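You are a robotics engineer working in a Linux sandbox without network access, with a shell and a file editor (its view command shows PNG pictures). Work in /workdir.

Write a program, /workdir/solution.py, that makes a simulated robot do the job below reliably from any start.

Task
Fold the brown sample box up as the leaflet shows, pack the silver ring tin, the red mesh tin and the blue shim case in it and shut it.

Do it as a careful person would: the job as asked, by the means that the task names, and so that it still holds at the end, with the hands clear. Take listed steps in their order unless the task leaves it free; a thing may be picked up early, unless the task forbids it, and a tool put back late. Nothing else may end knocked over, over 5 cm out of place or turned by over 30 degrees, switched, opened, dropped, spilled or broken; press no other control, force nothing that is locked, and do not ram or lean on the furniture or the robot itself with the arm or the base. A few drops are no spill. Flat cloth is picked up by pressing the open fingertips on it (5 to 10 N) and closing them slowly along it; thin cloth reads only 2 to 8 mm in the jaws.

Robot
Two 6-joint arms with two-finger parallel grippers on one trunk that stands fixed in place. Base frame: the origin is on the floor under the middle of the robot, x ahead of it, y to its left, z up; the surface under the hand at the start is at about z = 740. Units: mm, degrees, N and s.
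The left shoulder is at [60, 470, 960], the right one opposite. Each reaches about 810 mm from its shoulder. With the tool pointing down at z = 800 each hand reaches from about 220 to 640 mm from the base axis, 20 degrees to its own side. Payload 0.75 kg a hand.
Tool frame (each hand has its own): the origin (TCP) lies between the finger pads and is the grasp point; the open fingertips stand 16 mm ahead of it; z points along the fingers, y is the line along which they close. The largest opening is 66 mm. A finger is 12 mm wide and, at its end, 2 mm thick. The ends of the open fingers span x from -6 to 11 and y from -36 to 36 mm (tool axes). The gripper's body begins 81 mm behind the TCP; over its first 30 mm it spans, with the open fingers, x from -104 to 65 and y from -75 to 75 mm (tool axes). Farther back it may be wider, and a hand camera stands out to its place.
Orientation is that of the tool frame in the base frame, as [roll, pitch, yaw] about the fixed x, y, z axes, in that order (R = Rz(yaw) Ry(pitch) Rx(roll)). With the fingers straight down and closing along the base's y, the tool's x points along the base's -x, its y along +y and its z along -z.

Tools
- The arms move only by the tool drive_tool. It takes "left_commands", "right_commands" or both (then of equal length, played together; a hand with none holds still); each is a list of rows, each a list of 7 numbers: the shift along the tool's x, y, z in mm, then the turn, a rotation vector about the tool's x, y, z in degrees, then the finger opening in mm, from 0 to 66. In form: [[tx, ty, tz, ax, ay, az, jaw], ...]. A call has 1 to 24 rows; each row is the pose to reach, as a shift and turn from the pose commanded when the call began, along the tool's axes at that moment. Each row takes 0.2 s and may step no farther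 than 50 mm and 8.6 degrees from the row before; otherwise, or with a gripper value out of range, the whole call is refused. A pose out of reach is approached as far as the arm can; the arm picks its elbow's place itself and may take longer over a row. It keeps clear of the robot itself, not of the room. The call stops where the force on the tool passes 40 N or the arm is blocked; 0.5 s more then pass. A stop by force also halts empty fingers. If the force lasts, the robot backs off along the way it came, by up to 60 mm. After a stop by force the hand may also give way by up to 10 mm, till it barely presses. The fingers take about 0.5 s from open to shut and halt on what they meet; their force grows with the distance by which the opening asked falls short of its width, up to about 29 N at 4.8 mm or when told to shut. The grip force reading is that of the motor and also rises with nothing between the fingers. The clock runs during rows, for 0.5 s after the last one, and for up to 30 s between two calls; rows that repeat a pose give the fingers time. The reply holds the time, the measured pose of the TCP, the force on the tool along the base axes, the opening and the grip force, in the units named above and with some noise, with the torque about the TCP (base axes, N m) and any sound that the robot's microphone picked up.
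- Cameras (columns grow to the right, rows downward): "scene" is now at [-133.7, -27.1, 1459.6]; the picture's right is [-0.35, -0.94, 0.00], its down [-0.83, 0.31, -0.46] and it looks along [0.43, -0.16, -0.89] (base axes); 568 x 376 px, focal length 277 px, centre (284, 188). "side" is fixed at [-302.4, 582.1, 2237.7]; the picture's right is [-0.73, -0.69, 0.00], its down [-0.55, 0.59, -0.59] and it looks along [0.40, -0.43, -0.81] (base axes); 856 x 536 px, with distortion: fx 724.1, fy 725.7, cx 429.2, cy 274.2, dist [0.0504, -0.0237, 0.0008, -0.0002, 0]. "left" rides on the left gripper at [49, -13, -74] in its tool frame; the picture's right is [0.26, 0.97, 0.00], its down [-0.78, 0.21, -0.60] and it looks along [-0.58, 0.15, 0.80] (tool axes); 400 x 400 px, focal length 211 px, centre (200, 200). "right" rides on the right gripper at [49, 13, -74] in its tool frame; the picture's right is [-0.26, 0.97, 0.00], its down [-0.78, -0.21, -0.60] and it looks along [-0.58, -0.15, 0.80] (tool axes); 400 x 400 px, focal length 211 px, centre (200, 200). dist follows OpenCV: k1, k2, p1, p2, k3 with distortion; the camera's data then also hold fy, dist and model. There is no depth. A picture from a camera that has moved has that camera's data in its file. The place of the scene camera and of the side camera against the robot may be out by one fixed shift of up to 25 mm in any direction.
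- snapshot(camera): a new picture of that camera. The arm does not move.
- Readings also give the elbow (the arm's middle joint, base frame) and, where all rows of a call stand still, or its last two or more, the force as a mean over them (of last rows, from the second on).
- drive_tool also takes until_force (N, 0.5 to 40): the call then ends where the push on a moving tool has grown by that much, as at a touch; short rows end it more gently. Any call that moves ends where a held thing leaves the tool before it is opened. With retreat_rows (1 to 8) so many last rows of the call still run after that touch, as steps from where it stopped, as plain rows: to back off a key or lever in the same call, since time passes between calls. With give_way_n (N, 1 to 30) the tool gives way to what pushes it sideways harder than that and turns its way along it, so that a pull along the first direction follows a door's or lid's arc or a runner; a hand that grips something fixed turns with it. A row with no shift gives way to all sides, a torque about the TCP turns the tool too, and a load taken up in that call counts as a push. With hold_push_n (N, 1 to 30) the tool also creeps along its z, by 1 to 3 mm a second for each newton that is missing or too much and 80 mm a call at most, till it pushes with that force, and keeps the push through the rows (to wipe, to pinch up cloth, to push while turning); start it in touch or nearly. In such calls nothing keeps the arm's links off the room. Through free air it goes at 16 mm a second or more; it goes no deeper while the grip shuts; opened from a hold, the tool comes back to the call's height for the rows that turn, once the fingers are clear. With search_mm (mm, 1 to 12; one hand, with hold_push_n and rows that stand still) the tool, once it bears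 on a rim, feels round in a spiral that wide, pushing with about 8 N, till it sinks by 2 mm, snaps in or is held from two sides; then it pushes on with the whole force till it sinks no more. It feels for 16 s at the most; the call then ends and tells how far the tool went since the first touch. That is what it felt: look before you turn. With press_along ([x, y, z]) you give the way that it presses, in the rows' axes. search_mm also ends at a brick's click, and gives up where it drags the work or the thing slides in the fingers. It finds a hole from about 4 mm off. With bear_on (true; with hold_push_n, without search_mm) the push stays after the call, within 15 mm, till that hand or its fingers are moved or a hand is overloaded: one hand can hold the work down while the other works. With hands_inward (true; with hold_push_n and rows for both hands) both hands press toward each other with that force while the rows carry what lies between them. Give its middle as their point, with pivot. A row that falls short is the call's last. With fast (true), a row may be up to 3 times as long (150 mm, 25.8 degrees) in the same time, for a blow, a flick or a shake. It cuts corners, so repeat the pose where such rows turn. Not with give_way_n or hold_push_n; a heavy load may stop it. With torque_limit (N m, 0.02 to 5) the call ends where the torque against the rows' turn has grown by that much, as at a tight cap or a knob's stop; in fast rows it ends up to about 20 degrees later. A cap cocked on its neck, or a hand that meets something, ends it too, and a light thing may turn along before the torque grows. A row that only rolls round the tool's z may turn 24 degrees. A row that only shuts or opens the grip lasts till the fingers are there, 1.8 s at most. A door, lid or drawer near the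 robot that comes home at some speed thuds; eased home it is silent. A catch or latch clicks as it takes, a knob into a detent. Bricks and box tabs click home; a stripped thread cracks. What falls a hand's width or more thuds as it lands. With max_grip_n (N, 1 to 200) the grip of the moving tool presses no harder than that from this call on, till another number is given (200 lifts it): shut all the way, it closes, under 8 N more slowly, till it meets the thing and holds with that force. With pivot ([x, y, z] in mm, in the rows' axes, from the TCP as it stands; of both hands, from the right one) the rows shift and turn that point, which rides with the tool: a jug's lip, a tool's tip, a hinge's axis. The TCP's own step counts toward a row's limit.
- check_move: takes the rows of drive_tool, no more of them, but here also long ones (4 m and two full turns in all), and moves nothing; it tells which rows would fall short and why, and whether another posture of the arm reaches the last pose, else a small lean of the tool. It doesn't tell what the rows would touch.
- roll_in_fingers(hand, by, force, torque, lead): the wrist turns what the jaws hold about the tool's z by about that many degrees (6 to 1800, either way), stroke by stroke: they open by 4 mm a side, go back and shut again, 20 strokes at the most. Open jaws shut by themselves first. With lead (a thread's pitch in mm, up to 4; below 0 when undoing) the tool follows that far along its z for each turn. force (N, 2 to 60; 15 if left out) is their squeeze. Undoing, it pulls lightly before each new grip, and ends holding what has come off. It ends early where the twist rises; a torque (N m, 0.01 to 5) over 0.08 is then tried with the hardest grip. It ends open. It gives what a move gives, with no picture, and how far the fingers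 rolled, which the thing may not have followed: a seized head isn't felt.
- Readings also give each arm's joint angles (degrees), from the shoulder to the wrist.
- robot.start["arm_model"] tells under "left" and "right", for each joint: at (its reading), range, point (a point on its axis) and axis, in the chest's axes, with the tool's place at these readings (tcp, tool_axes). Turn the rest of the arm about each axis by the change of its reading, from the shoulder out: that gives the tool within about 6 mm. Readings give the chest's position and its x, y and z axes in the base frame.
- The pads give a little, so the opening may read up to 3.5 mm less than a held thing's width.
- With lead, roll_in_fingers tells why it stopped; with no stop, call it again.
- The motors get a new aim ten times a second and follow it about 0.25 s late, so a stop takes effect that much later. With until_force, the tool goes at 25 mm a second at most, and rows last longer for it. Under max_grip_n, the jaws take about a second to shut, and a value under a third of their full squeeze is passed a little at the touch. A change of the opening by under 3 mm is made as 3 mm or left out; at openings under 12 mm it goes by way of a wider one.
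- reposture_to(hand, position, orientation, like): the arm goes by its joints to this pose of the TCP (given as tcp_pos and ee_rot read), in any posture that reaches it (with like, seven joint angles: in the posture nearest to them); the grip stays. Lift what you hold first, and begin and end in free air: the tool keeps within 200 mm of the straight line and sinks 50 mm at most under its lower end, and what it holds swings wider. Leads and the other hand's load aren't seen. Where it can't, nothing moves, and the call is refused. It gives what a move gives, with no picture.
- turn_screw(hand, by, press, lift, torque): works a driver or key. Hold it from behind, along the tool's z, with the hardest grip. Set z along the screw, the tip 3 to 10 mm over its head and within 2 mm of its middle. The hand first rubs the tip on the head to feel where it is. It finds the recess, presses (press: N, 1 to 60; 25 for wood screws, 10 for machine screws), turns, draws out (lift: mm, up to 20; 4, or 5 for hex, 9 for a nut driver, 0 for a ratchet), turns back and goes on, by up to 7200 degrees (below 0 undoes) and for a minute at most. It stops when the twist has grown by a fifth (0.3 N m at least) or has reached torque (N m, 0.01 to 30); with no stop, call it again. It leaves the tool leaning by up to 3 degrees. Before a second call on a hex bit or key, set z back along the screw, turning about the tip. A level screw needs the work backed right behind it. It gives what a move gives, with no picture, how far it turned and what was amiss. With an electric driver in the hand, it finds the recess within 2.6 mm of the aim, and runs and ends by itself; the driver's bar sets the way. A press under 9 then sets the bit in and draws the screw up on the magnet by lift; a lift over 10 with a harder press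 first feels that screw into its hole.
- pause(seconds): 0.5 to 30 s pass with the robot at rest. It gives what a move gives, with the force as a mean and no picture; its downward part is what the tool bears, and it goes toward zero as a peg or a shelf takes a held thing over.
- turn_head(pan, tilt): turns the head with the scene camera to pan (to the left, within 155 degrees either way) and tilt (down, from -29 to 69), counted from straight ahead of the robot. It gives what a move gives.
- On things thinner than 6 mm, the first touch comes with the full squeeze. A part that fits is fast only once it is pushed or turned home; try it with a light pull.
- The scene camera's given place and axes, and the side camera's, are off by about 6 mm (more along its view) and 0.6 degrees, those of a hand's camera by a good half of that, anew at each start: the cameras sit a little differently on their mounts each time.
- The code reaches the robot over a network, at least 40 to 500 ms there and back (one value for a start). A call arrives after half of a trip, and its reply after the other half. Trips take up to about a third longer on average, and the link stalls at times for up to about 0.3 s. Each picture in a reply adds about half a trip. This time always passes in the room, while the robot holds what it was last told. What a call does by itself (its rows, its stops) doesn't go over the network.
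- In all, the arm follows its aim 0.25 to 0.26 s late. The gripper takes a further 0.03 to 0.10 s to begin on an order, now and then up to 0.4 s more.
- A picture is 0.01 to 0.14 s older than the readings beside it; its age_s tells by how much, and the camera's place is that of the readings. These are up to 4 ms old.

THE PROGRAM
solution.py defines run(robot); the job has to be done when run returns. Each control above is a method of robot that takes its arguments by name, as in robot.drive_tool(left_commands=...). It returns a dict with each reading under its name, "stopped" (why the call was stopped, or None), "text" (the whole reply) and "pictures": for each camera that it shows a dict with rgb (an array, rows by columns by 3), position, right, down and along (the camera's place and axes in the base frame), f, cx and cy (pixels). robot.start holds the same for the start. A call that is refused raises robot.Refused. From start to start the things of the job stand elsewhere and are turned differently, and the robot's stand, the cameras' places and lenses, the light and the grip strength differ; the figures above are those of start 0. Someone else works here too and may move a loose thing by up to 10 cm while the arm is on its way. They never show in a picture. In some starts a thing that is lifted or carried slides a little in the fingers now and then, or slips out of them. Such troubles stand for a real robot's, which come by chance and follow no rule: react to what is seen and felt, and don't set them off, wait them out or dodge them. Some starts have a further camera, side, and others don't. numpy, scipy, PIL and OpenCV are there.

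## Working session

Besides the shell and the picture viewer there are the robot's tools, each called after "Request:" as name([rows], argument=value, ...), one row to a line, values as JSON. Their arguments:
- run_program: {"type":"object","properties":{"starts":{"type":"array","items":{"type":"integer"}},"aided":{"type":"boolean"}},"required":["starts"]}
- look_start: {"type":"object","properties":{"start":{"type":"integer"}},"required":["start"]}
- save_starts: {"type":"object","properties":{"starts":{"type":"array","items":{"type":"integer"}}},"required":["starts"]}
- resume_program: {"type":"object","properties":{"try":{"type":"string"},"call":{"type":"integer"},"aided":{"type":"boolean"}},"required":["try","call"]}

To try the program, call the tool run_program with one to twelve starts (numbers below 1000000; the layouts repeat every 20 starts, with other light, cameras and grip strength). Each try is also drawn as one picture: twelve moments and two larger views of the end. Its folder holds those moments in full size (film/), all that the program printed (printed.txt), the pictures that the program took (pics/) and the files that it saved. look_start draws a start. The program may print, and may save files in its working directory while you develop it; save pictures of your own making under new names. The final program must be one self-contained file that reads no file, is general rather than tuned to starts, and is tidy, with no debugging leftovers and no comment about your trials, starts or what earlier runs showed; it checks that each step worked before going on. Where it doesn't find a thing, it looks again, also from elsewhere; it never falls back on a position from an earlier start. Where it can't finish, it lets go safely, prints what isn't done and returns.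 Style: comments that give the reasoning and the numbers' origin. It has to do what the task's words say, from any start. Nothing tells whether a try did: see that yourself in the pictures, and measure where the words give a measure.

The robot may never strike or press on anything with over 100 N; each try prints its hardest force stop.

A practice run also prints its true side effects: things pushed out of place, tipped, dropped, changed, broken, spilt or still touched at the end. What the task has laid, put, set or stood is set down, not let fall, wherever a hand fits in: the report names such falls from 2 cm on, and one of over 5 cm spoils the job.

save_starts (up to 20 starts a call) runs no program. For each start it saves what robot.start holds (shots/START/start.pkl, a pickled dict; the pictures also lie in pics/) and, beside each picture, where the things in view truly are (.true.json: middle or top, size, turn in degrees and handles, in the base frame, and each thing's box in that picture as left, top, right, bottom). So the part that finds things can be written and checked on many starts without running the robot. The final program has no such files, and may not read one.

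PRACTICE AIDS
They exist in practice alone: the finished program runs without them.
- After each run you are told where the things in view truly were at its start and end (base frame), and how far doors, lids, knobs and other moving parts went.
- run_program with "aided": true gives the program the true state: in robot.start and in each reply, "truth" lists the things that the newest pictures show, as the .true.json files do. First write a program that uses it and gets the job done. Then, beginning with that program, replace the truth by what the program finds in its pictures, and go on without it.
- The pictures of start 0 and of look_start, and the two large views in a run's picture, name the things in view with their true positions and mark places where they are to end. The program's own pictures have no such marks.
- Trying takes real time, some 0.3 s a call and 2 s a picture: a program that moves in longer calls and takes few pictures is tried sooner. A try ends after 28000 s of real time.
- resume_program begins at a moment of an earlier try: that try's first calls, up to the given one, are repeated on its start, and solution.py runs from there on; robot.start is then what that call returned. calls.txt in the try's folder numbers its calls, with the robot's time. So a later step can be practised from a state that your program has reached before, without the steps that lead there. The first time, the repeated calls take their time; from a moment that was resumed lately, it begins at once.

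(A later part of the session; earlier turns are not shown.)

```bash
cd /workdir; cat src/30_box.py src/40_vision.py
```

```text
# ---------------------------------------------------------------- the box

CARD = 3.0
TABLE = 740.0


def across(half):
    """Whole outline of a panel that is symmetric about the box's long axis."""
    return half + [(u, -v) for u, v in reversed(half)]


def die_line():
    """The flat blank: u runs from the base's middle toward the lid, v to the left (mm,
    measured in rectified pictures). name: (parent, a point of the hinge, the way the
    panel leaves it, outline)."""
    panels = {
        "base": (None, (0, 0), (1, 0), across([(69.2, 91.5), (-69, 91.5)])),
        "front": ("base", (-69, 0), (-1, 0), across([(-69, 92.7), (-112, 92.7)])),
        "top": ("front", (-112, 0), (-1, 0), across([(-112, 88.7), (-118.7, 88.3)])),
        "inner": ("top", (-118.7, 0), (-1, 0),
                  across([(-118.7, 88.3), (-159, 85.6), (-159, 67), (-162, 65), (-162, 35), (-159, 33)])),
        "back": ("base", (69.2, 0), (1, 0), across([(112.3, 91), (69.2, 91)])),
        "lid": ("back", (112.3, 0), (1, 0), across([(240.1, 86.8), (112.3, 86.8)])),
        "flap": ("lid", (240.1, 0), (1, 0), across([(275.1, 70.3), (240.1, 82.5)]))}
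    for name, s in (("left", 1), ("right", -1)):
        for part, parent, hinge, way, outline in (
                ("side", "base", (0, 91.5), (0, 1), [(65.7, 91.5), (65.7, 134.2), (-65.7, 134.2), (-65.7, 91.5)]),
                ("front ear", f"{name} side", (-65.7, 113.5), (-1, 0),
                 [(-65.7, 95), (-65.7, 132.3), (-100.8, 132.3), (-120.8, 122.3), (-120.8, 95)]),
                ("back ear", f"{name} side", (65.7, 113.5), (1, 0),
                 [(116.5, 94.5), (116.5, 122.5), (97, 132.3), (65.7, 132.3), (65.7, 94.5)]),
                ("wing", "lid", (185, 87), (0, 1),
                 [(233.2, 87), (220.4, 121.7), (157.9, 121.7), (142.1, 113.6), (130.5, 105.4),
                  (123.1, 97.1), (119.8, 87)])):
            panels[f"{name} {part}"] = (parent, (hinge[0], hinge[1] * s), (way[0], way[1] * s),
                                        [(u, v * s) for u, v in outline[::s]])
    return {name: Panel(*data) for name, data in panels.items()}


class Panel:
    """One stiff panel, in flat coordinates on the card's middle plane."""

    def __init__(self, parent, hinge, way, outline):
        self.parent, self.hinge, self.way = parent, vec(*hinge, 0), vec(*way, 0)
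        self.axis = np.cross(self.way, Z)       # a positive turn lifts the panel
        self.corners = np.array([(u, v, 0.0) for u, v in outline])
        self.width = ((self.corners - self.hinge) @ self.way).max()
        points, tangents = [], []
        for a, b in zip(self.corners, np.roll(self.corners, -1, 0)):
            length = np.linalg.norm(b - a)
            if length > 8:
                places = np.linspace(3, length - 3, 1 + int((length - 6) / 5))
                points += [a + (b - a) * d / length for d in places]
                tangents += [(b - a) / length] * len(places)
        self.rim, self.tangent = np.array(points), np.array(tangents)
        self.outward = np.cross(self.tangent, Z)
        low, high = self.corners.min(0), self.corners.max(0)
        inside = [(u, v, 0) for u in np.arange(low[0], high[0], 7) for v in np.arange(low[1], high[1], 7)
                  if cv2.pointPolygonTest(np.float32(outline), (u, v), False) > 0]
        self.grid = np.array([*inside, *self.rim, *self.corners])
        hull = cv2.convexHull(np.float32(outline))[:, 0]
        sides = unit(np.roll(hull, -1, 0) - hull)[:, ::-1] * (1, -1)
        self.fence = np.vstack([sides.T, -(sides * hull).sum(1)])

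    def blocks(self, eye, points):
        """Which of the points it hides from the eye (flat coordinates, outline taken as convex)."""
        beyond = points[:, 2] * np.sign(eye[2]) < -CARD / 2
        crossing = points + (eye - points) * (points[:, 2:] / np.where(beyond, points[:, 2] - eye[2], 1)[:, None])
        return beyond & ((crossing[:, :2] @ self.fence[:2] + self.fence[2]).max(1) < 0)


PANELS = die_line()
# The creases once the front wall is locked over the front ears.
TRAY = {"front": 90, "top": 90, "inner": 90, "left side": 89, "right side": 89, "left front ear": 90, "right front ear": 90}


class Box:
    """The box as it is believed to be: its base's place on the table and each crease's angle."""

    def __init__(self, x, y, yaw, angles=None):
        self.place = vec(x, y, yaw)
        self.angles = dict.fromkeys(PANELS, 0.0) if angles is None else dict(angles)

    def but(self, place=None, **angles):
        return Box(*(self.place if place is None else place), {**self.angles, **angles})

    def folding(self, angles, step=7.0):
        """The box at even steps on the way to these crease angles."""
        count = 1 + int(max(abs(angle - self.angles[name]) for name, angle in angles.items()) / step)
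        return [self.but(**{name: self.angles[name] + (angle - self.angles[name]) * k / count
                            for name, angle in angles.items()}) for k in range(1, count + 1)]

    def sprung(self, held):
        """The box after creases have been held at these angles: they give 11 degrees
        elastically and keep two thirds of the rest."""
        return self.but(**{name: max(self.angles[name], 0.66 * (angle - 11)) for name, angle in held.items()})

    def near(self, place, mm, degrees):
        return np.hypot(*(place - self.place)[:2]) < mm and abs(place[2] - self.yaw) < degrees

    def lies_at(self, point):
        """Whether there is flat card at this point of the bench."""
        points = self.points()
        return np.hypot(*(points[points[:, 2] < TABLE + 5, :2] - point[:2]).T).min() < 6

    @property
    def yaw(self):
        return self.place[2]

    def point(self, u, v, height=0.0):
        return vec(*self.place[:2], TABLE) + turn(Z, self.yaw) @ vec(u, v, height)

    def local(self, point):
        return (point - self.point(0, 0)) @ turn(Z, self.yaw)

    def frames(self):
        """name: (rotation, shift) that take a panel's flat coordinates into the room.
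        The base's own angle is that by which it rocks up about its back edge."""
        rocked, edge = turn(Z, self.yaw) @ turn(Y, self.angles["base"]), PANELS["back"].hinge
        frames = {"base": (rocked, self.point(*edge[:2], CARD / 2) - rocked @ edge)}
        for name, panel in PANELS.items():
            if panel.parent:
                rotation, shift = frames[panel.parent]
                fold = turn(panel.axis, self.angles[name])
                frames[name] = rotation @ fold, shift + rotation @ (panel.hinge - fold @ panel.hinge)
        return frames

    def on(self, name, out, along=0.0, above=0.0):
        """A point of a panel: `out` from its hinge, `along` it, `above` its middle plane."""
        panel = PANELS[name]
        rotation, shift = self.frames()[name]
        return shift + rotation @ (panel.hinge + out * panel.way + along * np.abs(panel.axis) + above * Z)

    def way(self, name):
        return self.frames()[name][0] @ PANELS[name].way

    def normal(self, name):
        return self.frames()[name][0][:, 2]

    def points(self, raised=False):
        """Points over all panels, or only over what stands up from the table."""
        points = np.vstack([PANELS[name].grid @ rotation.T + shift
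                            for name, (rotation, shift) in self.frames().items()])
        return points[points[:, 2] > TABLE + 5] if raised else points

    def rims(self):
        """Points round each panel's middle plane, and the same with tangents, outward
        directions and normals."""
        parts = []
        for name, (rotation, shift) in self.frames().items():
            panel = PANELS[name]
            parts.append(np.stack([panel.rim @ rotation.T + shift, panel.tangent @ rotation.T,
                                   panel.outward @ rotation.T, 0 * panel.rim + rotation[:, 2]]))
        return np.concatenate(parts, 1)

    def hides(self, eye, points):
        return np.any([PANELS[name].blocks((eye - shift) @ rotation, (points - shift) @ rotation)
                       for name, (rotation, shift) in self.frames().items()], 0)

    def cover(self, camera, shape):
        """Mask of the pixels that the box covers."""
        mask = np.zeros(shape, np.uint8)
        for name, (rotation, shift) in self.frames().items():
            for face in (-CARD / 2, CARD / 2):
                corners = camera.in_front((PANELS[name].corners + face * Z) @ rotation.T + shift)
                if len(corners) > 2:
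                    cv2.fillPoly(mask, [np.int32((camera.project(corners) - 0.5) * 4)], 1, shift=2)
        return mask


# ---------------------------------------------------------------- seeing

class Camera:
    """A pinhole camera; the columns of `axes` are right, down and along."""

    def __init__(self, position, axes, lens=(211.0, 200.0, 200.0)):
        self.position, self.axes, self.lens = position, axes, lens

    def depth(self, points):
        return (points - self.position) @ self.axes[:, 2]

    def project(self, points):
        p = (points - self.position) @ self.axes
        return p[..., :2] / np.maximum(p[..., 2:], 1.0) * self.lens[0] + self.lens[1:]

    def in_front(self, polygon, near=15.0):
        """The part of a polygon that lies in front of the camera."""
        kept, depth = [], self.depth(polygon) - near
        for a, b, da, db in zip(polygon, np.roll(polygon, -1, 0), depth, np.roll(depth, -1)):
            if da > 0:
                kept.append(a)
            if da * db < 0:
                kept.append(a + (b - a) * da / (da - db))
        return np.array(kept)

    def moved(self, change):
        """Shifted (mm) and turned (degrees) along the room's axes."""
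        return Camera(self.position + change[:3], from_rotvec(change[3:]) @ self.axes, self.lens)

    def normals(self, points, tangents):
        """Pixels of edge points, and the picture's unit normals to the edge there."""
        pixels = self.project(points)
        t = self.project(points + 0.1 * tangents) - pixels
        return pixels, unit(np.stack([-t[:, 1], t[:, 0]], 1) + 1e-12)


class Picture:
    """A picture with its camera and the colour measures that the searches use."""

    def __init__(self, rgb, camera, hands=()):
        self.rgb, self.camera, self.hands = np.asarray(rgb, np.float32), camera, hands
        self.light = self.rgb.mean(2)
        # Card is the only large thing with much more red than blue, in sun or shade.
        self.brown = (self.rgb[..., 0] - self.rgb[..., 2]) / (3 * self.light + 30)
        # The robot and its fingers are nearly black.
        self.dark = 0.42 * np.percentile(self.light, 92)

    def robot(self):
        """Mask of the dark pixels where the hands should show; shadows can be as dark."""
        near = np.zeros(self.light.shape, np.uint8)
        for hand in self.hands:
            for part in (finger_points(hand, [1]), finger_points(hand, [-1]), hand.p + BODY @ hand.axes.T):
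                part = part[self.camera.depth(part) > 12]
                if len(part) > 2:
                    cv2.fillConvexPoly(near, cv2.convexHull(np.int32(self.camera.project(part))), 1)
        dark = cv2.dilate(near, np.ones((21, 21))) * (self.light < self.dark)
        return cv2.dilate(dark, np.ones((7, 7))) > 0

    def plan(self, image, centre, half, pitch, height):
        """The image seen from straight above on a level plane: rows along x, columns
        along y. What the picture does not show is NaN."""
        x, y = (np.arange(-int(h / pitch), int(h / pitch) + 1) * pitch + c for c, h in zip(centre, half))
        points = np.stack(np.broadcast_arrays(x[:, None], y[None, :], height), -1)
        return sample(image, self.camera.project(points)), x, y


def sample(image, pixels):
    return map_coordinates(image, [pixels[..., 1] - 0.5, pixels[..., 0] - 0.5], order=1, cval=np.nan)


def strongest_drop(image, pixels, normals, reach):
    """Along each normal: where the image falls most steeply, and by how much over 3 px."""
    places = np.arange(-reach - 2, reach + 2.01, 0.5)
    line = sample(image, pixels[:, None] + places[None, :, None] * normals[:, None])
    drop = np.nan_to_num(line[:, :-8] + line[:, 2:-6] - line[:, 6:-2] - line[:, 8:]) / 2
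    best = drop.argmax(1)
    inner = np.clip(best, 1, drop.shape[1] - 2)
    a, b, c = (drop[np.arange(len(best)), inner + k] for k in (-1, 0, 1))
    shift = places[4:-4][inner] + 0.25 * (a - c) / np.minimum(a - 2 * b + c, -1e-6)
    return pixels + shift[:, None] * normals, np.where(best == inner, b, 0)


def cauchy(scale, priors):
    """Robust weights for edge residuals; the last `priors` residuals keep their weight."""
    def weights(error):
        w = 1 / (1 + (error / scale) ** 2)
        w[-priors:] = 1
        return w
    return weights


def search_blank(picture, box, reach, yaws):
    """Coarse search for the box round its believed place: the best match of its
    silhouette with the brown of the picture. Gives the place and the match (1 is perfect)."""
    pitch, half = 3.0, 330.0
    brown, x, y = picture.plan(picture.brown, box.place[:2], (half + reach,) * 2, pitch, TABLE + CARD)
    light = picture.plan(picture.light, box.place[:2], (half + reach,) * 2, pitch, TABLE + CARD)[0]
    seen = np.nan_to_num(light) > picture.dark
    near = seen & (np.hypot(x[:, None] - box.place[0] - 50, y[None, :] - box.place[1]) < 260 + reach / 2)
    if near.sum() < 300:
        return box.place, 0.0
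    low, high = np.percentile(brown[near], (12, 93))
    card = np.where(seen, np.clip((2 * brown - low - high) / max(high - low, 0.06) * 2, -1, 1), 0).astype(np.float32)
    size = 2 * int(half / pitch) + 1
    above = Camera(vec(0, 0, TABLE + 1e5), np.array([[0, 1, 0], [1, 0, 0], [0, 0, -1.0]]),
                   (1e5 / pitch, size / 2, size / 2))
    best = (-1.0, box.place)
    for yaw in yaws:
        inside = np.float32(box.but((0, 0, yaw)).cover(above, (size, size)))
        border = cv2.dilate(inside, np.ones((17, 17))) - inside
        match = cv2.matchTemplate(card, inside - 1.5 * border, cv2.TM_CCORR)
        shown = cv2.matchTemplate(np.float32(seen), inside + 1.5 * border, cv2.TM_CCORR)
        match /= shown + 0.1 * inside.sum()
        i, j = np.unravel_index(match.argmax(), match.shape)
        best = max(best, (match[i, j], vec(x[i + size // 2], y[j + size // 2], yaw)), key=lambda b: b[0])
    return best[1], best[0]


class Outline:
    """The box's silhouette against the bench, as expected and as found in one picture."""

    def __init__(self, picture, camera, box, reach):
        points, tangents, outward, normal = box.rims()
        pixels, normals = camera.normals(points, tangents)
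        normals *= np.sign(((camera.project(points + 0.1 * outward) - pixels) * normals).sum(1))[:, None]
        # Of the card's two faces, the one that shows farther out makes the silhouette.
        self.face = CARD / 2 * np.sign(((camera.project(points + 0.1 * normal) - pixels) * normals).sum(1))
        pixels = camera.project(points + self.face[:, None] * normal)
        cover = box.cover(camera, picture.light.shape).astype(np.float32)
        free = np.all([sample(cover, pixels + d * normals) < 0.5 for d in (2.5, 5)], 0)
        expected = free & (camera.depth(points) > 25) & (sample(picture.light, pixels + 3 * normals) > picture.dark)
        found, drop = strongest_drop(picture.brown, pixels, normals, reach)
        self.good = expected & (drop > 0.035) & (sample(picture.light, found + 3 * normals) > picture.dark)
        self.expected, self.found, self.normals = expected, found[self.good], normals[self.good]

    def error(self, camera, box):
        points, _, _, normal = box.rims()[:, self.good]
        pixels = camera.project(points + self.face[self.good, None] * normal)
        return ((pixels - self.found) * self.normals).sum(1)


def fit_camera(picture, camera, box, reaches):
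    """The camera's pose from a box that is known. Also gives the covariance of that
    pose and the number of outline points that agree with it to a pixel."""
    change, spread = np.zeros(6), vec(15, 15, 15, 4, 4, 4)
    for reach in reaches:
        outline = Outline(picture, camera.moved(change), box, reach)
        if outline.good.sum() < 20:
            return camera, None, 0
        change, information = gauss_newton(
            lambda c: np.r_[outline.error(camera.moved(c), box), c / spread], change, 3, cauchy(max(reach / 5, 0.6), 6))
    camera = camera.moved(change)
    return camera, np.linalg.inv(information), int((np.abs(outline.error(camera, box)) < 1).sum())


def fit_place(picture, box, reaches=(12, 7, 4, 3)):
    """The box's place, and the angles of its raised panels, from one calibrated picture.
    Also gives the share of the expected outline that agrees, and that in points."""
    raised = [name for name, angle in box.angles.items() if abs(angle) > 5]
    spread = np.r_[15, 15, 5, np.full(len(raised), 2.0)]

    def changed(c):
        return box.but(box.place + c[:3], **{name: box.angles[name] + d for name, d in zip(raised, c[3:])})
    change = np.zeros(len(spread))
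    for reach in reaches:
        outline = Outline(picture, picture.camera, changed(change), reach)
        if outline.good.sum() < 15:
            return box, 0.0, 0
        change, _ = gauss_newton(lambda c: np.r_[outline.error(picture.camera, changed(c)), c / spread],
                                 change, 2, cauchy(max(reach / 5, 1.0), len(spread)))
    agreeing = int((np.abs(outline.error(picture.camera, changed(change))) < 2).sum())
    return changed(change), agreeing / outline.expected.sum(), agreeing


class Evidence:
    """What a hand's picture says for or against a state of the box: its edges, of light
    and of colour, and where it shows card. `box` need be only roughly right."""

    def __init__(self, picture, box):
        self.camera, self.size = picture.camera, picture.light.shape[0]
        layers = [cv2.GaussianBlur(layer, (0, 0), 1.1) for layer in (np.log(picture.light + 15), 4 * picture.brown)]
        self.slopes = np.stack([np.stack(np.gradient(layer)[::-1], -1) for layer in layers], -2)
        self.open = ~picture.robot()
        self.faint = 0.02 + 1.5 * np.median(np.linalg.norm(self.slopes[self.open], axis=(1, 2)))
        covered, bright = box.cover(self.camera, self.open.shape) > 0, picture.light > 1.5 * picture.dark
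        card = np.percentile(picture.brown[covered & self.open], 70) if (covered & self.open).any() else 0.15
        bench = np.percentile(picture.brown[bright], 15)
        self.card = np.clip((picture.brown - bench) / max(card - bench, 0.08) * 4 - 2, -1, 1) * self.open

    def edges(self, box):
        """For each rim point of the box: how far the picture speaks for it (to 0.65) or
        against it (to -0.35); 0 if it is not in view."""
        points, tangents, outward, normal = box.rims()
        across = np.cross(unit(points - self.camera.position), tangents)
        # Of the card's two faces, the one that shows farther out makes the contour.
        face = np.sign((across * outward).sum(1) * (across * normal).sum(1))
        pixels, normals = self.camera.normals(points + 0.4 * CARD * face[:, None] * normal, tangents)
        column, row = np.clip(pixels, 0, self.size - 1).astype(int).T
        depth = self.camera.depth(points)
        seen = (depth > 25) & (np.abs(pixels - self.size / 2).max(1) < self.size / 2 - 3) & self.open[row, column]
        seen[seen] = ~box.hides(self.camera.position, points[seen])
        slopes = self.slopes[row[seen], column[seen]]
        along = (np.einsum("nij,nj->ni", slopes, normals[seen]) ** 2).sum(1)
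        strength = along / (0.6 * along + 0.4 * (slopes ** 2).sum((1, 2)) + self.faint ** 2)
        # Rim points that fall together in the picture share the credit for an edge.
        crowd = np.exp(-cdist(pixels[seen], pixels[seen], "sqeuclidean") / 18).sum(1)
        score = np.zeros(len(points))
        score[seen] = (strength - 0.35) * 1.5 / crowd
        return score

    def support(self, box):
        return self.edges(box).sum() + 0.03 * self.card[box.cover(self.camera, self.open.shape) > 0].sum()

    def best(self, boxes):
        return max(boxes, key=self.support)


def fit_angles(picture, box, ranges):
    """The angles of some creases, each sought within its (low, high), with the box's place
    refined along with them. Creases in a chain are tried in every combination."""
    evidence = Evidence(picture, box)
    for name, (low, high) in ranges.items():
        for child in (other for other in ranges if PANELS[other].parent == name):
            box = evidence.best(box.but(**{name: a, child: b}) for a in np.arange(low, high + 1, 5.0)
                                for b in np.arange(ranges[child][0], ranges[child][1] + 1, 6.0))
        box = evidence.best(box.but(**{name: a}) for a in np.arange(low, high + 1, 2.5))
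    for step in (1.5, 1, 0.6):
        for way in np.diag((1, 1, 0.4)):
            box = evidence.best(box.but(box.place + d * step * way) for d in (0, -1, 1))
        for name, limits in ranges.items():
            box = evidence.best(box.but(**{name: np.clip(box.angles[name] + d * step, *limits)})
                                for d in (0, -1, 1, -2, 2))
    return box


def finger_edges(jaw):
    """Three straight silhouette edges of each finger (tool axes; measured in the hand
    pictures), as points with tangents that keep the finger on one side."""
    points, tangents = [], []
    for a, b, places in ((vec(8.47, 0, TIP), vec(-1.57, 0, TIP), np.linspace(0.25, 0.75, 6)),
                         (vec(-1.57, 0, TIP), vec(-17.23, 4.16, -30), np.linspace(0.08, 0.9, 14)),
                         (vec(15.72, 16.89, -20), vec(8.47, 1, TIP), np.linspace(0.1, 0.92, 14))):
        for s in (1, -1):
            points += [(a + (b - a) * f + Y * jaw / 2) * (1, s, 1) for f in places]
            tangents += [s * unit(b - a) * (1, s, 1)] * len(places)
    return np.array(points), np.array(tangents)


MOUNT_SPREAD = vec(3.3, 3.3, 3.3, 0.3, 0.3, 0.3)     # a good half of 6 mm and 0.6 degrees


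def fit_mount(arm, shots):
    """How the camera sits on the hand, from the fingers in (picture, opening) pairs."""
    hand, mount = Pose(np.zeros(3), np.eye(3)), np.zeros(6)
    for reach in (18, 10, 6, 3, 3):
        edges = []
        for picture, jaw in shots:
            points, tangents = finger_edges(jaw)
            pixels, normals = arm.camera(hand, mount).normals(points, tangents)
            found, rise = strongest_drop(-picture.light, pixels, normals, reach)
            good = (rise > 25) & (sample(picture.light, found - 3 * normals) < picture.dark)
            edges.append((points[good], found[good], normals[good]))
        points, found, normals = map(np.vstack, zip(*edges))

        def residuals(m):
            return np.r_[((arm.camera(hand, m).project(points) - found) * normals).sum(1), m / MOUNT_SPREAD]
        mount, _ = gauss_newton(residuals, mount, 3, cauchy(max(reach / 4, 0.6), 6))
    if (np.abs(residuals(mount)[:-6]) < 0.7).sum() < 40:
        raise Trouble(f"the {arm.name} camera does not show its fingers clearly")
    return mount


def fit_offsets(arms, views, place):
    """Both arms' joint offsets and the blank's place, from the camera poses measured
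    against the blank: (arm, joint readings, blank's place used, camera, covariance)."""
    play = np.diag(vec(0.5, 0.5, 0.5, 0.15, 0.15, 0.15) ** 2)       # backlash in the joints
    spread = np.tile(vec(2, 1.5, 1.5, 4, 4, 4), 2)
    whitening = [np.linalg.inv(np.linalg.cholesky(view[4] + play)) for view in views]

    def residuals(x):
        errors = []
        for (arm, read, used, camera, _), white in zip(views, whitening):
            model = arm.camera(arm.true_pose(read, x[:12].reshape(2, 6)[arms.index(arm)]))
            back = turn(Z, used[2] - x[14])
            position = back @ (model.position - vec(*x[12:14], 0)) + vec(*used[:2], 0)
            errors.append(white @ np.r_[position - camera.position, to_rotvec(back @ model.axes @ camera.axes.T)])
        return np.r_[np.concatenate(errors), x[:12] / spread, (x[12:] - place) / (25, 25, 5)]
    x, _ = gauss_newton(residuals, np.r_[arms[0].offset, arms[1].offset, place], 4, cauchy(3.0, 15))
    arms[0].offset, arms[1].offset = x[:6], x[6:12]
    return x[12:], np.abs(residuals(x)[:-15]).reshape(-1, 6).max(1)
```

```bash
cd /workdir; cat src/50_items.py src/60_job.py 
```

```text
# ---------------------------------------------------------------- the things to pack

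THICK = 18.0        # all three are this high
SEEN = 0.25         # a true match scores 0.75 or more from near by, a false one under 0.15


class Item:
    """A thing to pack, known by the coloured band on its top. `band` holds that band's
    inner and outer radius, or for the oblong case its inner and outer half sizes;
    `berth` is its place in the box."""

    def __init__(self, name, colour, width, length, band, berth):
        self.name, self.colour, self.width, self.length = name, colour, width, length
        self.band, self.berth = band, berth
        self.round = width == length
        self.wide = min(width + 16, OPEN)       # the opening with which to go down round it
        self.white_rim = self.round and band[1] < width / 2 - 3
        self.place = None           # x, y and the heading across its width
        self.floor = TABLE

    def centre(self):
        return vec(*self.place[:2], self.floor + THICK / 2)

    def points(self, place=None):
        """Points over its top and foot."""
        x, y, yaw = self.place if place is None else place
        a, b = (g.ravel() for g in np.meshgrid(np.linspace(-1, 1, 9), np.linspace(-1, 1, 9)))
        if self.round:
            shrink = np.maximum(abs(a), abs(b)) / np.maximum(np.hypot(a, b), 1e-9)
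            a, b = a * shrink, b * shrink
        flat = np.stack([a * self.width / 2, b * self.length / 2, 0 * a], 1) @ turn(Z, yaw).T
        return np.vstack([flat + vec(x, y, self.floor + h) for h in (0, THICK / 2, THICK)])

    def pattern(self, pitch, yaw):
        """Kernel that gives the band's mean less that of the white top beside it."""
        steps = np.arange(-int(38 / pitch), int(38 / pitch) + 1) * pitch
        x, y = steps[:, None], steps[None, :]
        a, b = abs(x * cos(yaw) + y * sin(yaw)), abs(y * cos(yaw) - x * sin(yaw))

        def within(size):
            beyond = np.hypot(a, b) - size if self.round else np.maximum(a - size[0], b - size[1])
            return np.clip(0.5 - beyond / pitch, 0, 1)
        band = within(self.band[1]) - within(self.band[0])
        white = within(self.band[0]) - within(np.subtract(self.band[0], 6))
        if self.white_rim:
            white = white + within(self.width / 2 - 1) - within(self.band[1])
        return np.float32(band / band.sum() - white / white.sum())

    def match(self, picture, tint, centre, half, pitch, yaws, floor):
        """Pattern match over a window of the plane of the item's top: the map of the
        best score, of the heading that gave it, and the map's x and y."""
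        plan, x, y = picture.plan(tint, centre, np.add(half, 38), pitch, floor + THICK)
        yaws = np.zeros(1) if self.round else yaws
        scores = np.array([cv2.matchTemplate(np.float32(np.nan_to_num(plan)), self.pattern(pitch, yaw), cv2.TM_CCORR)
                           for yaw in yaws])
        margin = int(38 / pitch)
        return scores.max(0), yaws[scores.argmax(0)], x[margin:-margin], y[margin:-margin]

    def all_round(self, picture, tint, place, floor):
        """Contrast of the band that two thirds of its way round reach (the ring tin's
        band has a gap); this tells one blue thing from the other."""
        ways = np.array([level(a) for a in range(0, 360, 10)])

        def round_at(size):
            reach = size if self.round else 1 / (np.abs(ways[:, :2]) / size).max(1, keepdims=True)
            points = (ways * reach) @ turn(Z, place[2]).T + vec(*place[:2], floor + THICK)
            return np.nan_to_num(sample(tint, picture.camera.project(points)))
        beside = round_at(np.subtract(self.band[0], 3.5))
        if self.white_rim:
            beside = np.maximum(beside, round_at(self.band[1] + 3.5))
        return np.percentile(round_at(np.mean(self.band, 0)) - beside, 35)

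    def search(self, picture, centre, half, floor=TABLE):
        """The item's place within a window, and how well it matches there."""
        red, green, blue = np.moveaxis(picture.rgb, 2, 0)
        # Taking off a share of green-against-blue keeps the brown card from counting as red.
        tint = blue - red if self.colour == "blue" else red - green - 0.7 * np.abs(green - blue)
        tint = tint / (3 * picture.light + 30)
        neutral = np.median(tint[picture.light >= np.percentile(picture.light, 85)])
        tint = np.clip((tint - neutral) / 0.2, 0, 1)
        coarse, yaws, x, y = self.match(picture, tint, centre, half, 1.5, np.arange(-90, 90, 7.5), floor)
        found = []
        for _ in range(4):
            i, j = np.unravel_index(coarse.argmax(), coarse.shape)
            fine, fine_yaws, fine_x, fine_y = self.match(picture, tint, (x[i], y[j]), (3, 3), 0.5,
                                                         yaws[i, j] + np.arange(-6, 6.1, 1), floor)
            k = np.unravel_index(fine.argmax(), fine.shape)
            place = vec(fine_x[k[0]], fine_y[k[1]], fine_yaws[k])
            found.append((place, self.all_round(picture, tint, place, floor)))
            coarse[np.hypot(x[:, None] - x[i], y[None, :] - y[j]) < 15] = -1
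        return max(found, key=lambda f: f[1])


# ---------------------------------------------------------------- the job

CRUISE = TABLE + 130        # TCP height that clears the box's walls and the items
FOLDING_PLACE = vec(394, -47, -1)
FRONT_PLACE = vec(443, -42, 16)
FLAP_PLACE = vec(315, -180, 50)
LID_PLACE = vec(300, -10, 10)
LEFT_SIDINGS = vec(248, 156, 90), vec(330, 153, 0)
RIGHT_SIDINGS = vec(280, -370, 0), vec(270, -440, 0)
SETTING_TIME = 9
FOLD_JAW = 40.0
EDGE_PUSH = 14.0


class Job:
    def __init__(self, robot):
        self.rig = Rig(robot)
        self.left, self.right = self.rig.arms
        self.box = None
        self.ring = Item("silver ring tin", "blue", 54, 54, (15, 20), (-13, 48))
        self.mesh = Item("red mesh tin", "red", 46, 46, (20, 23), (-16, -51))
        self.case = Item("blue shim case", "blue", 40, 60, ((15.5, 25), (19.5, 29.5)), (30, -7))
        self.items = self.ring, self.mesh, self.case

    # ---- getting about

    def other(self, arm):
        return self.left if arm is self.right else self.right

    @staticmethod
    def home(arm):
        """Beside the work, out of the other hand's and the head camera's way."""
        return Pose(vec(290, 250, 930), tool(-45)) if arm.side > 0 else Pose(vec(265, -340, 930), tool(30))

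    def travel(self, arm, pose, height=CRUISE, step=25.0):
        """Up, across and down to a pose. If that way comes near the box, the room or the
        other hand, it is taken higher or its middle is pushed aside."""
        other = self.other(arm)
        busy, things = cKDTree(other.bulk(other.aim)), cKDTree(self.obstacles())

        def crowding(p):
            bulk = arm.bulk(p)
            return max(0, 8 - min(room_margin(bulk), clearance(busy, bulk) - 20, clearance(things, bulk) - 12,
                                  10 + arm.spare(p))) ** 2
        best = (np.inf, None)
        for detour, (aside, more) in enumerate(product(range(5), (0, 45, 90))):
            start, over = (p if p.p[2] >= height + more else p.at_height(height + more) for p in (arm.aim, pose))
            across = arm.swing(start, over)
            if aside:
                middle = across[len(across) // 2]
                middle = middle.but((-60 * X, 50 * Y * arm.side, vec(330, -170, middle.p[2]) - middle.p,
                                     vec(-60, 90 * arm.side, 30))[aside - 1])
                across = arm.swing(start, middle) + arm.swing(middle, over)
            up = arm.between(arm.aim, start, 25) if start is not arm.aim else []
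            down = arm.between(over, pose, step)
            # Near its ends a way may have to be tight, so only what lies between them is weighed.
            cost = 25 * detour + sum(map(crowding, up[1:] + across + arm.between(over, pose, 25)[:-2]))
            best = min(best, (cost, up + self.rig.line(arm, across, 40, start) + down), key=lambda b: b[0])
            if best[0] <= 25 * (detour + 1):
                break
        if detour: note("travel", sys._getframe(1).f_code.co_name, detour, best[0])
        self.rig.play({arm: best[1] + [pose]})

    def go_home(self, arm):
        if np.linalg.norm(arm.aim.p - self.home(arm).p) > 1:
            self.travel(arm, self.home(arm))

    def back_off(self):
        """Ease off, let go, draw the fingers back the way they point and go home."""
        for arm in (self.right, self.left):
            if arm.aim.p[2] < CRUISE + 50:
                loose = arm.aim.but(jaw=min(arm.opening + 12, OPEN), force=NO_FORCE)
                back = max((loose.but(-50 * loose.axes[:, 2]), loose.but(50 * Z)), key=lambda p: min(arm.spare(p), 0))
                with suppress(Trouble):
                    self.rig.move(arm, arm.aim.but(force=NO_FORCE), loose, loose, loose, back, step=8)
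        for arm in (self.right, self.left):
            with suppress(Trouble):
                self.go_home(arm)
                self.rig.pin(arm, self.home(arm))

    def persist(self, step, *arguments, tries=4):
        """Do a step. Each step begins by looking, so after a mishap it can simply begin again."""
        for left in reversed(range(tries)):
            try:
                return step(*arguments)
            except Trouble as trouble:
                print(f"{step.__name__}: {trouble}")
                note("TROUBLE", step.__name__, trouble, ang())
                self.back_off()
                if not left:
                    raise

    def choose(self, arm, options, make_path, work=None):
        """The first option whose path is comfortably in reach and keeps the hand's body off the
        bench, the things, the room and the other hand (where it is, or at the poses of its
        coming `work`); failing that, the best one."""
        other, things = self.other(arm), cKDTree(self.obstacles())
        busy = cKDTree(np.vstack([other.bulk(pose) for pose in work or [other.aim]]))

        def margins(pose):
            body, bulk = pose.p + BODY @ pose.axes.T, arm.bulk(pose)
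            return (body[:, 2].min() - TABLE - 12, clearance(things, body) - 8, clearance(busy, bulk) - 20,
                    room_margin(bulk) + 3)
        best = (-7, None, None)
        for option in options:
            path = make_path(*option)
            if not path:
                continue
            whole = path + [pose.at_height(max(CRUISE, pose.p[2])) for pose in (path[0], path[-1])]
            rolls = np.array([arm.reading_for(pose)[5] for pose in whole])
            margin = min(3 * (min(map(arm.spare, whole)) - 1), (170 - np.abs(rolls).max()) / 2.5)
            debug(option, margin, path, margins)
            if margin > best[0] and np.ptp(rolls) < 240:
                margin = min(margin, np.min([margins(pose) for pose in path[::-3] + path[:1]]))
                best = max(best, (margin, option, path), key=lambda b: b[0])
                if margin > 12:
                    break
        if best[0] < 12: note("choose", sys._getframe(1).f_code.co_name, best[0], [o for o in best[1] or [] if np.ndim(o) == 0])
        if best[2] is None:
            raise Trouble(f"the {arm.name} hand has no room to work")
        return best[1:]

    @staticmethod
    def viewpoint(arm, target, axes, distance):
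        """Pose from which the target shows in the half of the picture that the fingers leave free."""
        camera = arm.camera(Pose(np.zeros(3), axes))
        return Pose(target - camera.position - distance * unit(camera.axes @ vec(0, -0.4, 1)), axes)

    # ---- finding the blank and calibrating on it

    def get_ready(self):
        for arm in self.rig.arms:
            self.rig.pin(arm, arm.aim.but(10 * Z))
            self.travel(arm, self.home(arm))
        self.rig.take(self.rig.robot.turn_head(pan=-8, tilt=56))

    def spot_blank(self):
        place, match = search_blank(self.rig.overview(), Box(350, -120, 0), 220, np.arange(-75, 76, 3))
        if match < 0.5:
            raise Trouble("the flat box is not to be seen")
        return place

    def calibration_views(self, arm):
        """Varied views of the blank, the first from high up, that the arm can take."""
        s, middle = arm.side, self.box.point(45, 0)
        toward = heading(arm.shoulder - middle)
        views = []
        for yaw, lean, u, distance in ((90, 10, 45, 310), (60, 30, 100, 230), (10, 25, 20, 230), (120, 20, 0, 220),
                                       (35, 0, -20, 250), (90, 35, -40, 180), (80, 15, 130, 200), (-15, 10, 0, 210)):
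            for more in (0, 8, 16, 24):
                pose = self.viewpoint(arm, self.box.point(u, 30 * s), tool(-s * yaw, lean + more, toward), distance)
                if arm.spare(pose) > 4 and room_margin(arm.bulk(pose)) > 25:
                    views.append(pose)
                    break
        return views

    def calibrate(self):
        rig = self.rig
        self.get_ready()
        first = self.spot_blank()
        self.box, views = Box(*first), []
        for arm in (self.right, self.left):
            poses = self.calibration_views(arm)
            self.travel(arm, poses[0])
            shots = [(rig.picture(arm), arm.opening)]
            rig.move(arm, *[poses[0].but(jaw=34)] * 3)
            arm.mount = fit_mount(arm, shots + [(rig.picture(arm), arm.opening)])
            for pose in poses:
                self.travel(arm, pose, height=0)
                picture = rig.picture(arm)
                place, reaches = self.box.place, (12, 7, 4, 3)
                if sum(view[0] is arm for view in views) < 2:
                    place, _ = search_blank(picture, self.box, 75, self.box.yaw + np.arange(-15, 16, 3))
                    reaches = (20,) + reaches
                camera, covariance, agreeing = fit_camera(picture, picture.camera, self.box.but(place), reaches)
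                if agreeing > 60:
                    views.append((arm, arm.read, place, camera, covariance))
                    self.box.place, misfit = fit_offsets(rig.arms, views, first)
                note("view", arm.name, agreeing, camera.position - picture.camera.position, self.box.place)
            self.go_home(arm)
            note(arm.name, arm.offset, arm.mount, misfit)
```

```bash
cd /workdir; cat src/62_items.py src/64_hold.py src/69_main.py
```

```text
    # ---- finding, lifting and setting down the items

    def nearer_arm(self, point):
        return self.left if point[1] > -60 else self.right

    def good_view(self, arm, target, distance):
        """A pose, as upright as the reach allows, that shows the target."""
        toward, things = heading(arm.shoulder - target), cKDTree(self.obstacles())

        def view(more, lean, yaw):
            pose = self.viewpoint(arm, target, tool(-arm.side * yaw, lean, toward), distance + more)
            return [pose] if clearance(things, finger_points(pose)) > 25 else None
        return self.choose(arm, product((0, 40, 80), (0, 10, 20, 30, 40), (80, 55, 30)), view)[1][0]

    def look_from(self, arm, target, distance):
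        self.travel(arm, self.good_view(arm, target, distance))
        return self.rig.picture(arm)

    def survey(self, wanted):
        """Look over the bench from one place after another until the wanted items are found."""
        missing = set(wanted)
        for item in wanted:
            item.place = None
        stops = [(self.left, 350, 80), (self.right, 300, -340), (self.left, 500, 60), (self.left, 270, 130),
                 (self.left, 330, -40), (self.right, 400, -230), (self.right, 240, -440), (self.right, 290, -150)]
        if missing == {self.mesh}:
            stops.sort(key=lambda stop: stop[0] is self.left)
        for arm, x, y in stops:
            picture = self.look_from(arm, vec(x, y, TABLE), 260)
            for item in list(missing):
                place, score = item.search(picture, (420, -150), (260, 400))
                note("survey", item.name, place, score)
                if score > SEEN:
                    item.place, item.floor = place, TABLE + CARD * self.box.lies_at(place)
                    missing.remove(item)
            self.go_home(arm)
            if not missing:
                return
        raise Trouble("not found: " + ", ".join(item.name for item in missing))

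    def obstacles(self, but=None):
        return np.vstack([vec(0, 0, 0)[None]] + ([self.box.points(raised=True)] if self.box else [])
                         + [item.points() for item in self.items if item is not but and item.place is not None])

    @staticmethod
    def grasp_pose(item, place, floor, yaw, lean, jaw):
        """The fingers straddle the item with their lowest corners 4 mm over its foot."""
        axes = tool(yaw, lean, yaw)
        pose = tip_at(vec(*place[:2], floor + 4 + 5 * abs(sin(lean))), axes, jaw)
        return pose.but(level(yaw) * -5 * sin(lean))

    def grasps(self, arm, item, place, floor, lean, jaw):
        """(cost, yaw) of the ways to hold the item there that are in reach and keep clear."""
        obstacles, ways = cKDTree(self.obstacles(but=item)), []
        for yaw in range(-180, 180, 15) if item.round else (place[2] - 90, place[2] + 90):
            pose = self.grasp_pose(item, place, floor, yaw, lean, jaw)
            spare = min(arm.spare(pose), arm.spare(pose.but(55 * Z)))
            if spare > 2 and room_margin(arm.bulk(pose)) > 10:
                room = obstacles.query(hand_points(pose))[0].min()
                if room > 3:
                    roll = arm.reading_for(pose)[5]
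                    ways.append((3 * max(0, 14 - room) + max(0, 12 - spare) + abs(roll) / 15, yaw, roll))
        return ways

    def planner(self, arm, item, goal, floor):
        """Function that gives, for a place of the item, the lean and the yaws with which to
        take it there and set it down at the goal; None if there is no way."""
        puts = {lean: self.grasps(arm, item, goal, floor, lean, item.width + 7) for lean in range(-40, 21, 10)}

        def plan(place):
            plans = [(abs(lean) / 2 + take[0] + put[0], lean, take[1], put[1]) for lean in puts if puts[lean]
                     for take in self.grasps(arm, item, place, item.floor, lean, item.wide)
                     for put in puts[lean] if abs(take[2] - put[2]) < 120]
            return min(plans)[1:] if plans else None
        return plan if any(puts.values()) else None

    def take(self, arm, item, goal, floor):
        """Grip the item; gives the lean and the yaw with which to set it down, or None if
        it was not where it had been seen."""
        rig, planner = self.rig, self.planner(arm, item, goal, floor)
        if planner is None:
            raise Trouble(f"there is no room to set the {item.name} down")
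        for _ in range(4):
            plan = planner(item.place)
            if plan is None:
                self.nudge(arm, item, planner)
            else:
                lean, yaw, put_yaw = plan
                pose = self.grasp_pose(item, item.place, item.floor, yaw, lean, OPEN)
                self.travel(arm, pose.but(48 * Z))
            # The last look comes from just above, as someone may have moved it meanwhile.
            place, score = item.search(rig.picture(arm), item.place[:2], (45, 45), item.floor)
            note("hover", item.name, plan, place - item.place, score)
            if score < SEEN:
                return None
            still = np.hypot(*(place - item.place)[:2]) < 12 and abs(wrap(place[2] - item.place[2], 180)) < 10
            if plan and still:
                yaw, item.place = yaw + wrap(place[2] - item.place[2], 180), place
                break
            item.place = place
        else:
            return None
        pose = self.grasp_pose(item, item.place, item.floor, yaw, lean, item.wide)
        rig.move(arm, pose.but(22 * Z), pose.but(20 * Z), step=10)
        rig.settle(arm, 1.2)
        rig.move(arm, pose, pose, step=6)
        show(arm, "at grasp")
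        if arm.true_pose().p[2] > pose.p[2] + 6:
            return None
        rig.move(arm, *[pose.but(jaw=0)] * 2, max_grip_n=20)
        show(arm, "gripped")
        return (lean, put_yaw) if abs(arm.opening - item.width) < 5 else None

    def carry(self, arm, item, goal, floor, lean, yaw):
        """Carry the gripped item as low as the way allows and set it down."""
        rig, start = self.rig, arm.aim
        end = self.grasp_pose(item, goal, floor, yaw, lean, 0)
        obstacles = cKDTree(self.obstacles(but=item))
        load = (item.points() - start.p) @ start.axes
        for lift in (12, 28, 55, 75):
            height = start.p[2] - item.floor + TABLE + lift
            way = arm.between(start.at_height(height), end.at_height(height), 20)
            if all(clearance(obstacles, np.vstack([hand_points(p.but(jaw=item.width)), p.p + load @ p.axes.T])) > 7
                   for p in way):
                break
        try:
            rig.move(arm, start.at_height(height), step=10, resumes=0)
            rig.play({arm: way + way[-1:]}, resumes=0)
        finally:
            # If it slips out, it has to be sought under the hand.
            hand = arm.true_pose()
            item.place = vec(*hand.tip()[:2], item.place[2] + heading(hand.axes[:, 1]) - heading(start.axes[:, 1]))
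            item.floor = TABLE + CARD * self.box.lies_at(item.place)
        rig.settle(arm, 1.0)
        show(arm, "over goal", lift)
        if lift > 50:
            # The soft arm comes to rest on a wall that is in the way, long before it could crush it.
            rig.move(arm, *[end.but(28 * Z)] * 2, step=6, resumes=0)
            if arm.true_pose().p[2] > arm.aim.p[2] + 7:
                raise Trouble(f"the {item.name} met something on its way down")
        rig.move(arm, end.but(4 * Z), end.but(force=-2 * Z), step=6, resumes=0)
        show(arm, "down")
        item.place, item.floor = vec(*goal), floor
        loose = end.but(jaw=item.width + 7)
        rig.move(arm, end.but(force=-1 * Z), end, loose, loose, loose, step=6)
        rig.move(arm, loose.but(18 * Z), loose.but(55 * Z), step=8)

    def shift_item(self, item, goal, floor, tolerance):
        """Bring an item to a place, and see that it is there."""
        rig = self.rig
        for _ in range(6):
            arm = self.nearer_arm(item.place)
            self.go_home(self.other(arm))
            try:
                grip = self.take(arm, item, goal, floor)
                if grip:
                    self.carry(arm, item, goal, floor, *grip)
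            except Stopped as stop:
                note("stopped", stop)
            self.travel(arm, arm.aim.but(jaw=OPEN).at_height(max(arm.aim.p[2], TABLE + 85)), height=TABLE + 85)
            place, score = item.search(rig.picture(arm), item.place[:2], (60, 60), item.floor)
            note("after", item.name, place - goal, score)
            if score > SEEN:
                item.place = place
                if np.hypot(*(place - goal)[:2]) < tolerance:
                    return
            else:
                self.go_home(arm)
                self.survey([item])
        raise Trouble(f"the {item.name} could not be set in its place")

    def nudge(self, arm, item, planner):
        """An item that cannot be gripped where it lies is slid, under a fingertip, to the
        nearest place where it can."""
        start, kerbs = item.place, self.box.points(raised=item.floor > TABLE)
        things = cKDTree(np.vstack([self.obstacles(but=item), kerbs]))
        for distance, way in product((20, 45, 70, 100), map(level, range(0, 360, 30))):
            places = np.linspace(start, start + distance * way, 5)
            x, y, _ = places[-1]
            room = [clearance(things, item.points(place)) for place in places]
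            if 215 < x < 600 and -450 < y < 180 and min(room[1:]) > min(room[0], 5) and planner(places[-2]) and planner(places[-1]):
                break
        else:
            raise Trouble(f"there is no room to grip the {item.name}")
        tops = [vec(*place[:2], item.floor + THICK) for place in places]
        self.press(arm, self.pressing_pose(arm, [tops], (0, 15, 30, 40, 48)), 4)
        self.rig.move(arm, arm.aim.but(distance * way, force=1.5 * way - 4 * Z), step=8)
        self.lift_off(arm)
        item.place = places[-1]
        self.travel(arm, self.good_view(arm, item.centre(), 170))

    def clear_bench(self):
        """Set aside the items that lie where the box or the hands round it have to go."""
        self.survey(self.items)
        flat, tray = self.box, self.box.but(**TRAY, **{"left back ear": 90, "right back ear": 90})
        swept = np.vstack([box.but(place).points() for box, a, b in (
            (flat, flat.place, FOLDING_PLACE), (flat, FOLDING_PLACE, FRONT_PLACE), (tray, FRONT_PLACE, FLAP_PLACE),
            (tray, FLAP_PLACE, LID_PLACE)) for place in np.linspace(a, b, 6)[1:]])
        waiting = [item for item in self.items
                   if gap(swept, item.points()) < 25 or (item.place[0] > 285 and item.place[1] > -270)]
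        while waiting:
            moves = []
            for item in waiting:
                arm, taken = self.nearer_arm(item.place), np.vstack([self.obstacles(but=item), flat.points()])
                sidings = LEFT_SIDINGS if arm is self.left else RIGHT_SIDINGS
                moves += [(rank, item, spot) for rank, spot in enumerate(sidings if item.round else sidings[::-1])
                          if gap(taken, item.points(spot)) > 14 and self.planner(arm, item, spot, TABLE)]
            if not moves:
                raise Trouble(f"there is no room to set the {waiting[0].name} aside")
            _, item, spot = min(moves, key=lambda move: move[0])
            self.shift_item(item, spot, TABLE, 15)
            waiting.remove(item)
        for arm in self.rig.arms:
            self.go_home(arm)

    def pack(self, item):
        self.go_home(self.other(self.nearer_arm(item.place)))
        self.measure(self.nearer_arm(item.place), {}, 10, 0, 240)
        self.shift_item(item, vec(*self.box.point(*item.berth)[:2], self.box.yaw), TABLE + CARD, 6)

    # ---- holding the box down, sliding it and looking at it

    def pressing_pose(self, arm, ways, leans, work=None):
        """A pose that stands the shut fingers on the first point of one of these ways and can
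        follow it. The hand leans to its own side, which gives reach and room for the other."""
        things = cKDTree(self.obstacles())

        def along(way, lean, aside, yaw):
            toward = heading(arm.shoulder - way[0]) - aside * arm.side
            axes = tool(toward + yaw * arm.side, lean, toward)
            path = [tip_at(point + 2 * sin(lean) * Z, axes, 0) for point in way]
            fingers = finger_points(path[0])
            if things.query(fingers[fingers[:, 2] > way[0][2] + 9])[0].min() > 5:
                return path + [path[-1].but(60 * Z)]
        return self.choose(arm, product(ways, leans, (0, 25, 50), (-90, -135, 180, 135, 90, 20)), along, work)[1][0]

    def press(self, arm, pose, newtons, brace=NO_FORCE, above=10):
        self.travel(arm, pose.but(above * Z))
        self.rig.move(arm, pose, pose.but(force=-0.7 * newtons * Z), pose.but(force=brace - newtons * Z), step=4)

    def lift_off(self, *arms):
        self.rig.play({arm: self.rig.line(arm, [arm.aim.but(force=NO_FORCE), arm.aim.but(6 * Z, force=NO_FORCE)], 3)
                       + self.rig.line(arm, [arm.aim.but(60 * Z, force=NO_FORCE)], 20, arm.aim.but(6 * Z, force=NO_FORCE))
                       for arm in arms})

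    def hold(self, arm, spots, newtons, brace=NO_FORCE, work=None):
        """Pin the box to the bench at one of these spots. The bench's friction takes only about
        a third of that force, so the hand braces against half of the push that is to come."""
        self.go_home(self.other(arm))
        ways = [[self.box.point(*spot, CARD)] for spot in spots]
        self.press(arm, self.pressing_pose(arm, ways, (25, 32, 40), work), newtons, brace)

    def locate(self, picture):
        """Update the box's place from a picture; a wider search follows if it was moved."""
        box, share, count = fit_place(picture, self.box)
        if share < 0.6 or count < 30:
            place, _ = search_blank(picture, self.box, 130, self.box.yaw + np.arange(-45, 46, 3))
            box, share, count = max((box, share, count), fit_place(picture, self.box.but(place)), key=lambda f: f[2])
        note("locate", box.place - self.box.place, box.place, share, count, ang())
        if share < 0.5 or count < 30:
            return False
        self.box = self.box.but(box.place)
        return True

    def find_box(self, arm, u=30.0, v=0.0, distance=250):
        for du, more in ((0, 0), (50, 50), (-60, 30)):
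            if self.locate(self.look_from(arm, self.box.point(u + du, v), distance + more)):
                return
        raise Trouble("the box is not to be seen")

    def gauge(self, picture, ranges):
        """Update the angles of some creases, each within its (low, high), from a picture."""
        expected, self.box = self.box, fit_angles(picture, self.box, ranges).but(self.box.place)
        true = truth_angles(); note("gauge", {k: (round(expected.angles[k]), round(self.box.angles[k]), true.get(k)) for k in ranges}, "BAD" if any(abs(self.box.angles[k] - true.get(k, self.box.angles[k])) > 7 for k in ranges) else "")
        if S.get("cheat"): self.box = self.box.but(**{k: true[k] for k in ranges if k in true})

    def measure(self, arm, ranges, u, v, distance=190):
        """Look at the box from over (u, v), and update its place and some of its angles."""
        believed = self.box.place
        for more in (0, 60, 110):
            picture = self.look_from(arm, self.box.point(u, v, 20), distance + more)
            found = self.locate(picture)
            if ranges:
                self.gauge(picture, ranges)
                found = self.locate(picture)
            if found:
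                break
        else:
            raise Trouble("the box is not to be seen")
        if not self.box.near(believed, 20, 8):
            raise Trouble("the box has moved")

    def slide(self, goal, left_spots, right_spots):
        """Slide the box under two fingertips, which grip the card better than the bench does."""
        for mm, degrees in ((12, 4.5), (9, 3.5), (11, 4), (12, 4.5), (12, 4.5), (12, 4.5)):
            way = goal - self.box.place
            if self.box.near(goal, mm, degrees):
                return
            for arm in self.rig.arms:
                self.go_home(arm)
            stages = [self.box.but(place) for place in np.linspace(self.box.place, goal, 4)]
            left, right = ([[box.point(*spot, CARD) for box in stages]
                            for spot in spots if self.box.lies_at(self.box.point(*spot))]
                           for spots in (left_spots, right_spots))
            right = self.pressing_pose(self.right, right, (25, 35))
            poses = self.pressing_pose(self.left, left, (25, 35), [right]), right
            for arm, pose in zip(self.rig.arms, poses):
                self.press(arm, pose, 5)
            shifts = [[self.box.but(self.box.place + way * f).point(*self.box.local(pose.tip())) - pose.tip()
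                       for f in np.linspace(0, 1, 20)] for pose in poses]
            # The lead of 3.5 N is about what the friction of the bench and the joints takes.
            self.rig.play({arm: [pose.but(d, force=3.5 * min(k / 3, 1) * unit(shift[-1]) - 5 * Z)
                                 for k, d in enumerate(shift)]
                           for arm, pose, shift in zip(self.rig.arms, poses, shifts)})
            show(self.left, "slid"), show(self.right, "slid")
            self.lift_off(*self.rig.arms)
            self.box = self.box.but(goal)
            self.go_home(self.left)
            self.find_box(self.right)
        raise Trouble("the box could not be slid into reach")

    def to_folding_place(self):
        self.slide(FOLDING_PLACE, ((-45, 70), (-20, 112), (30, 70), (45, 112)),
                   ((150, -55), (130, -70), (90, -110), (30, -112), (-40, -112)))


    def to_front_place(self):
        self.slide(FRONT_PLACE, ((35, 40), (15, 40)), ((-135, -50), (-95, -50)))

    # ---- the whole job

    def steps(self):
        """The leaflet's steps in their order, each with what it achieves."""
        left, right = self.left, self.right
        return [("finding the box", self.calibrate), ("making room", self.clear_bench),
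                ("the right side", self.raise_side, right), ("the left side", self.raise_side, left),
                *[(f"the {arm.name} {end} ear", self.fold_ear, arm, end) for end in ("front", "back") for arm in (left, right)],
                ("the front wall", self.fold_front), ("the back wall's crease", self.crease_back),
                ("the left wing", self.fold_wing, left), ("the flap", self.fold_flap), ("the right wing", self.fold_wing, right),
                ("the back wall", self.raise_back), *[(f"packing the {item.name}", self.pack, item) for item in self.items],
                ("shutting the lid", self.shut)]


def run(robot):
    job = Job(robot)
    steps = job.steps()
    for done, (_, step, *arguments) in enumerate(steps):
        try:
            job.persist(step, *arguments)
        except Trouble:
            print("Not done:", ", ".join(name for name, *_ in steps[done:]))
            return
    print("The box is folded, packed and shut.")
```

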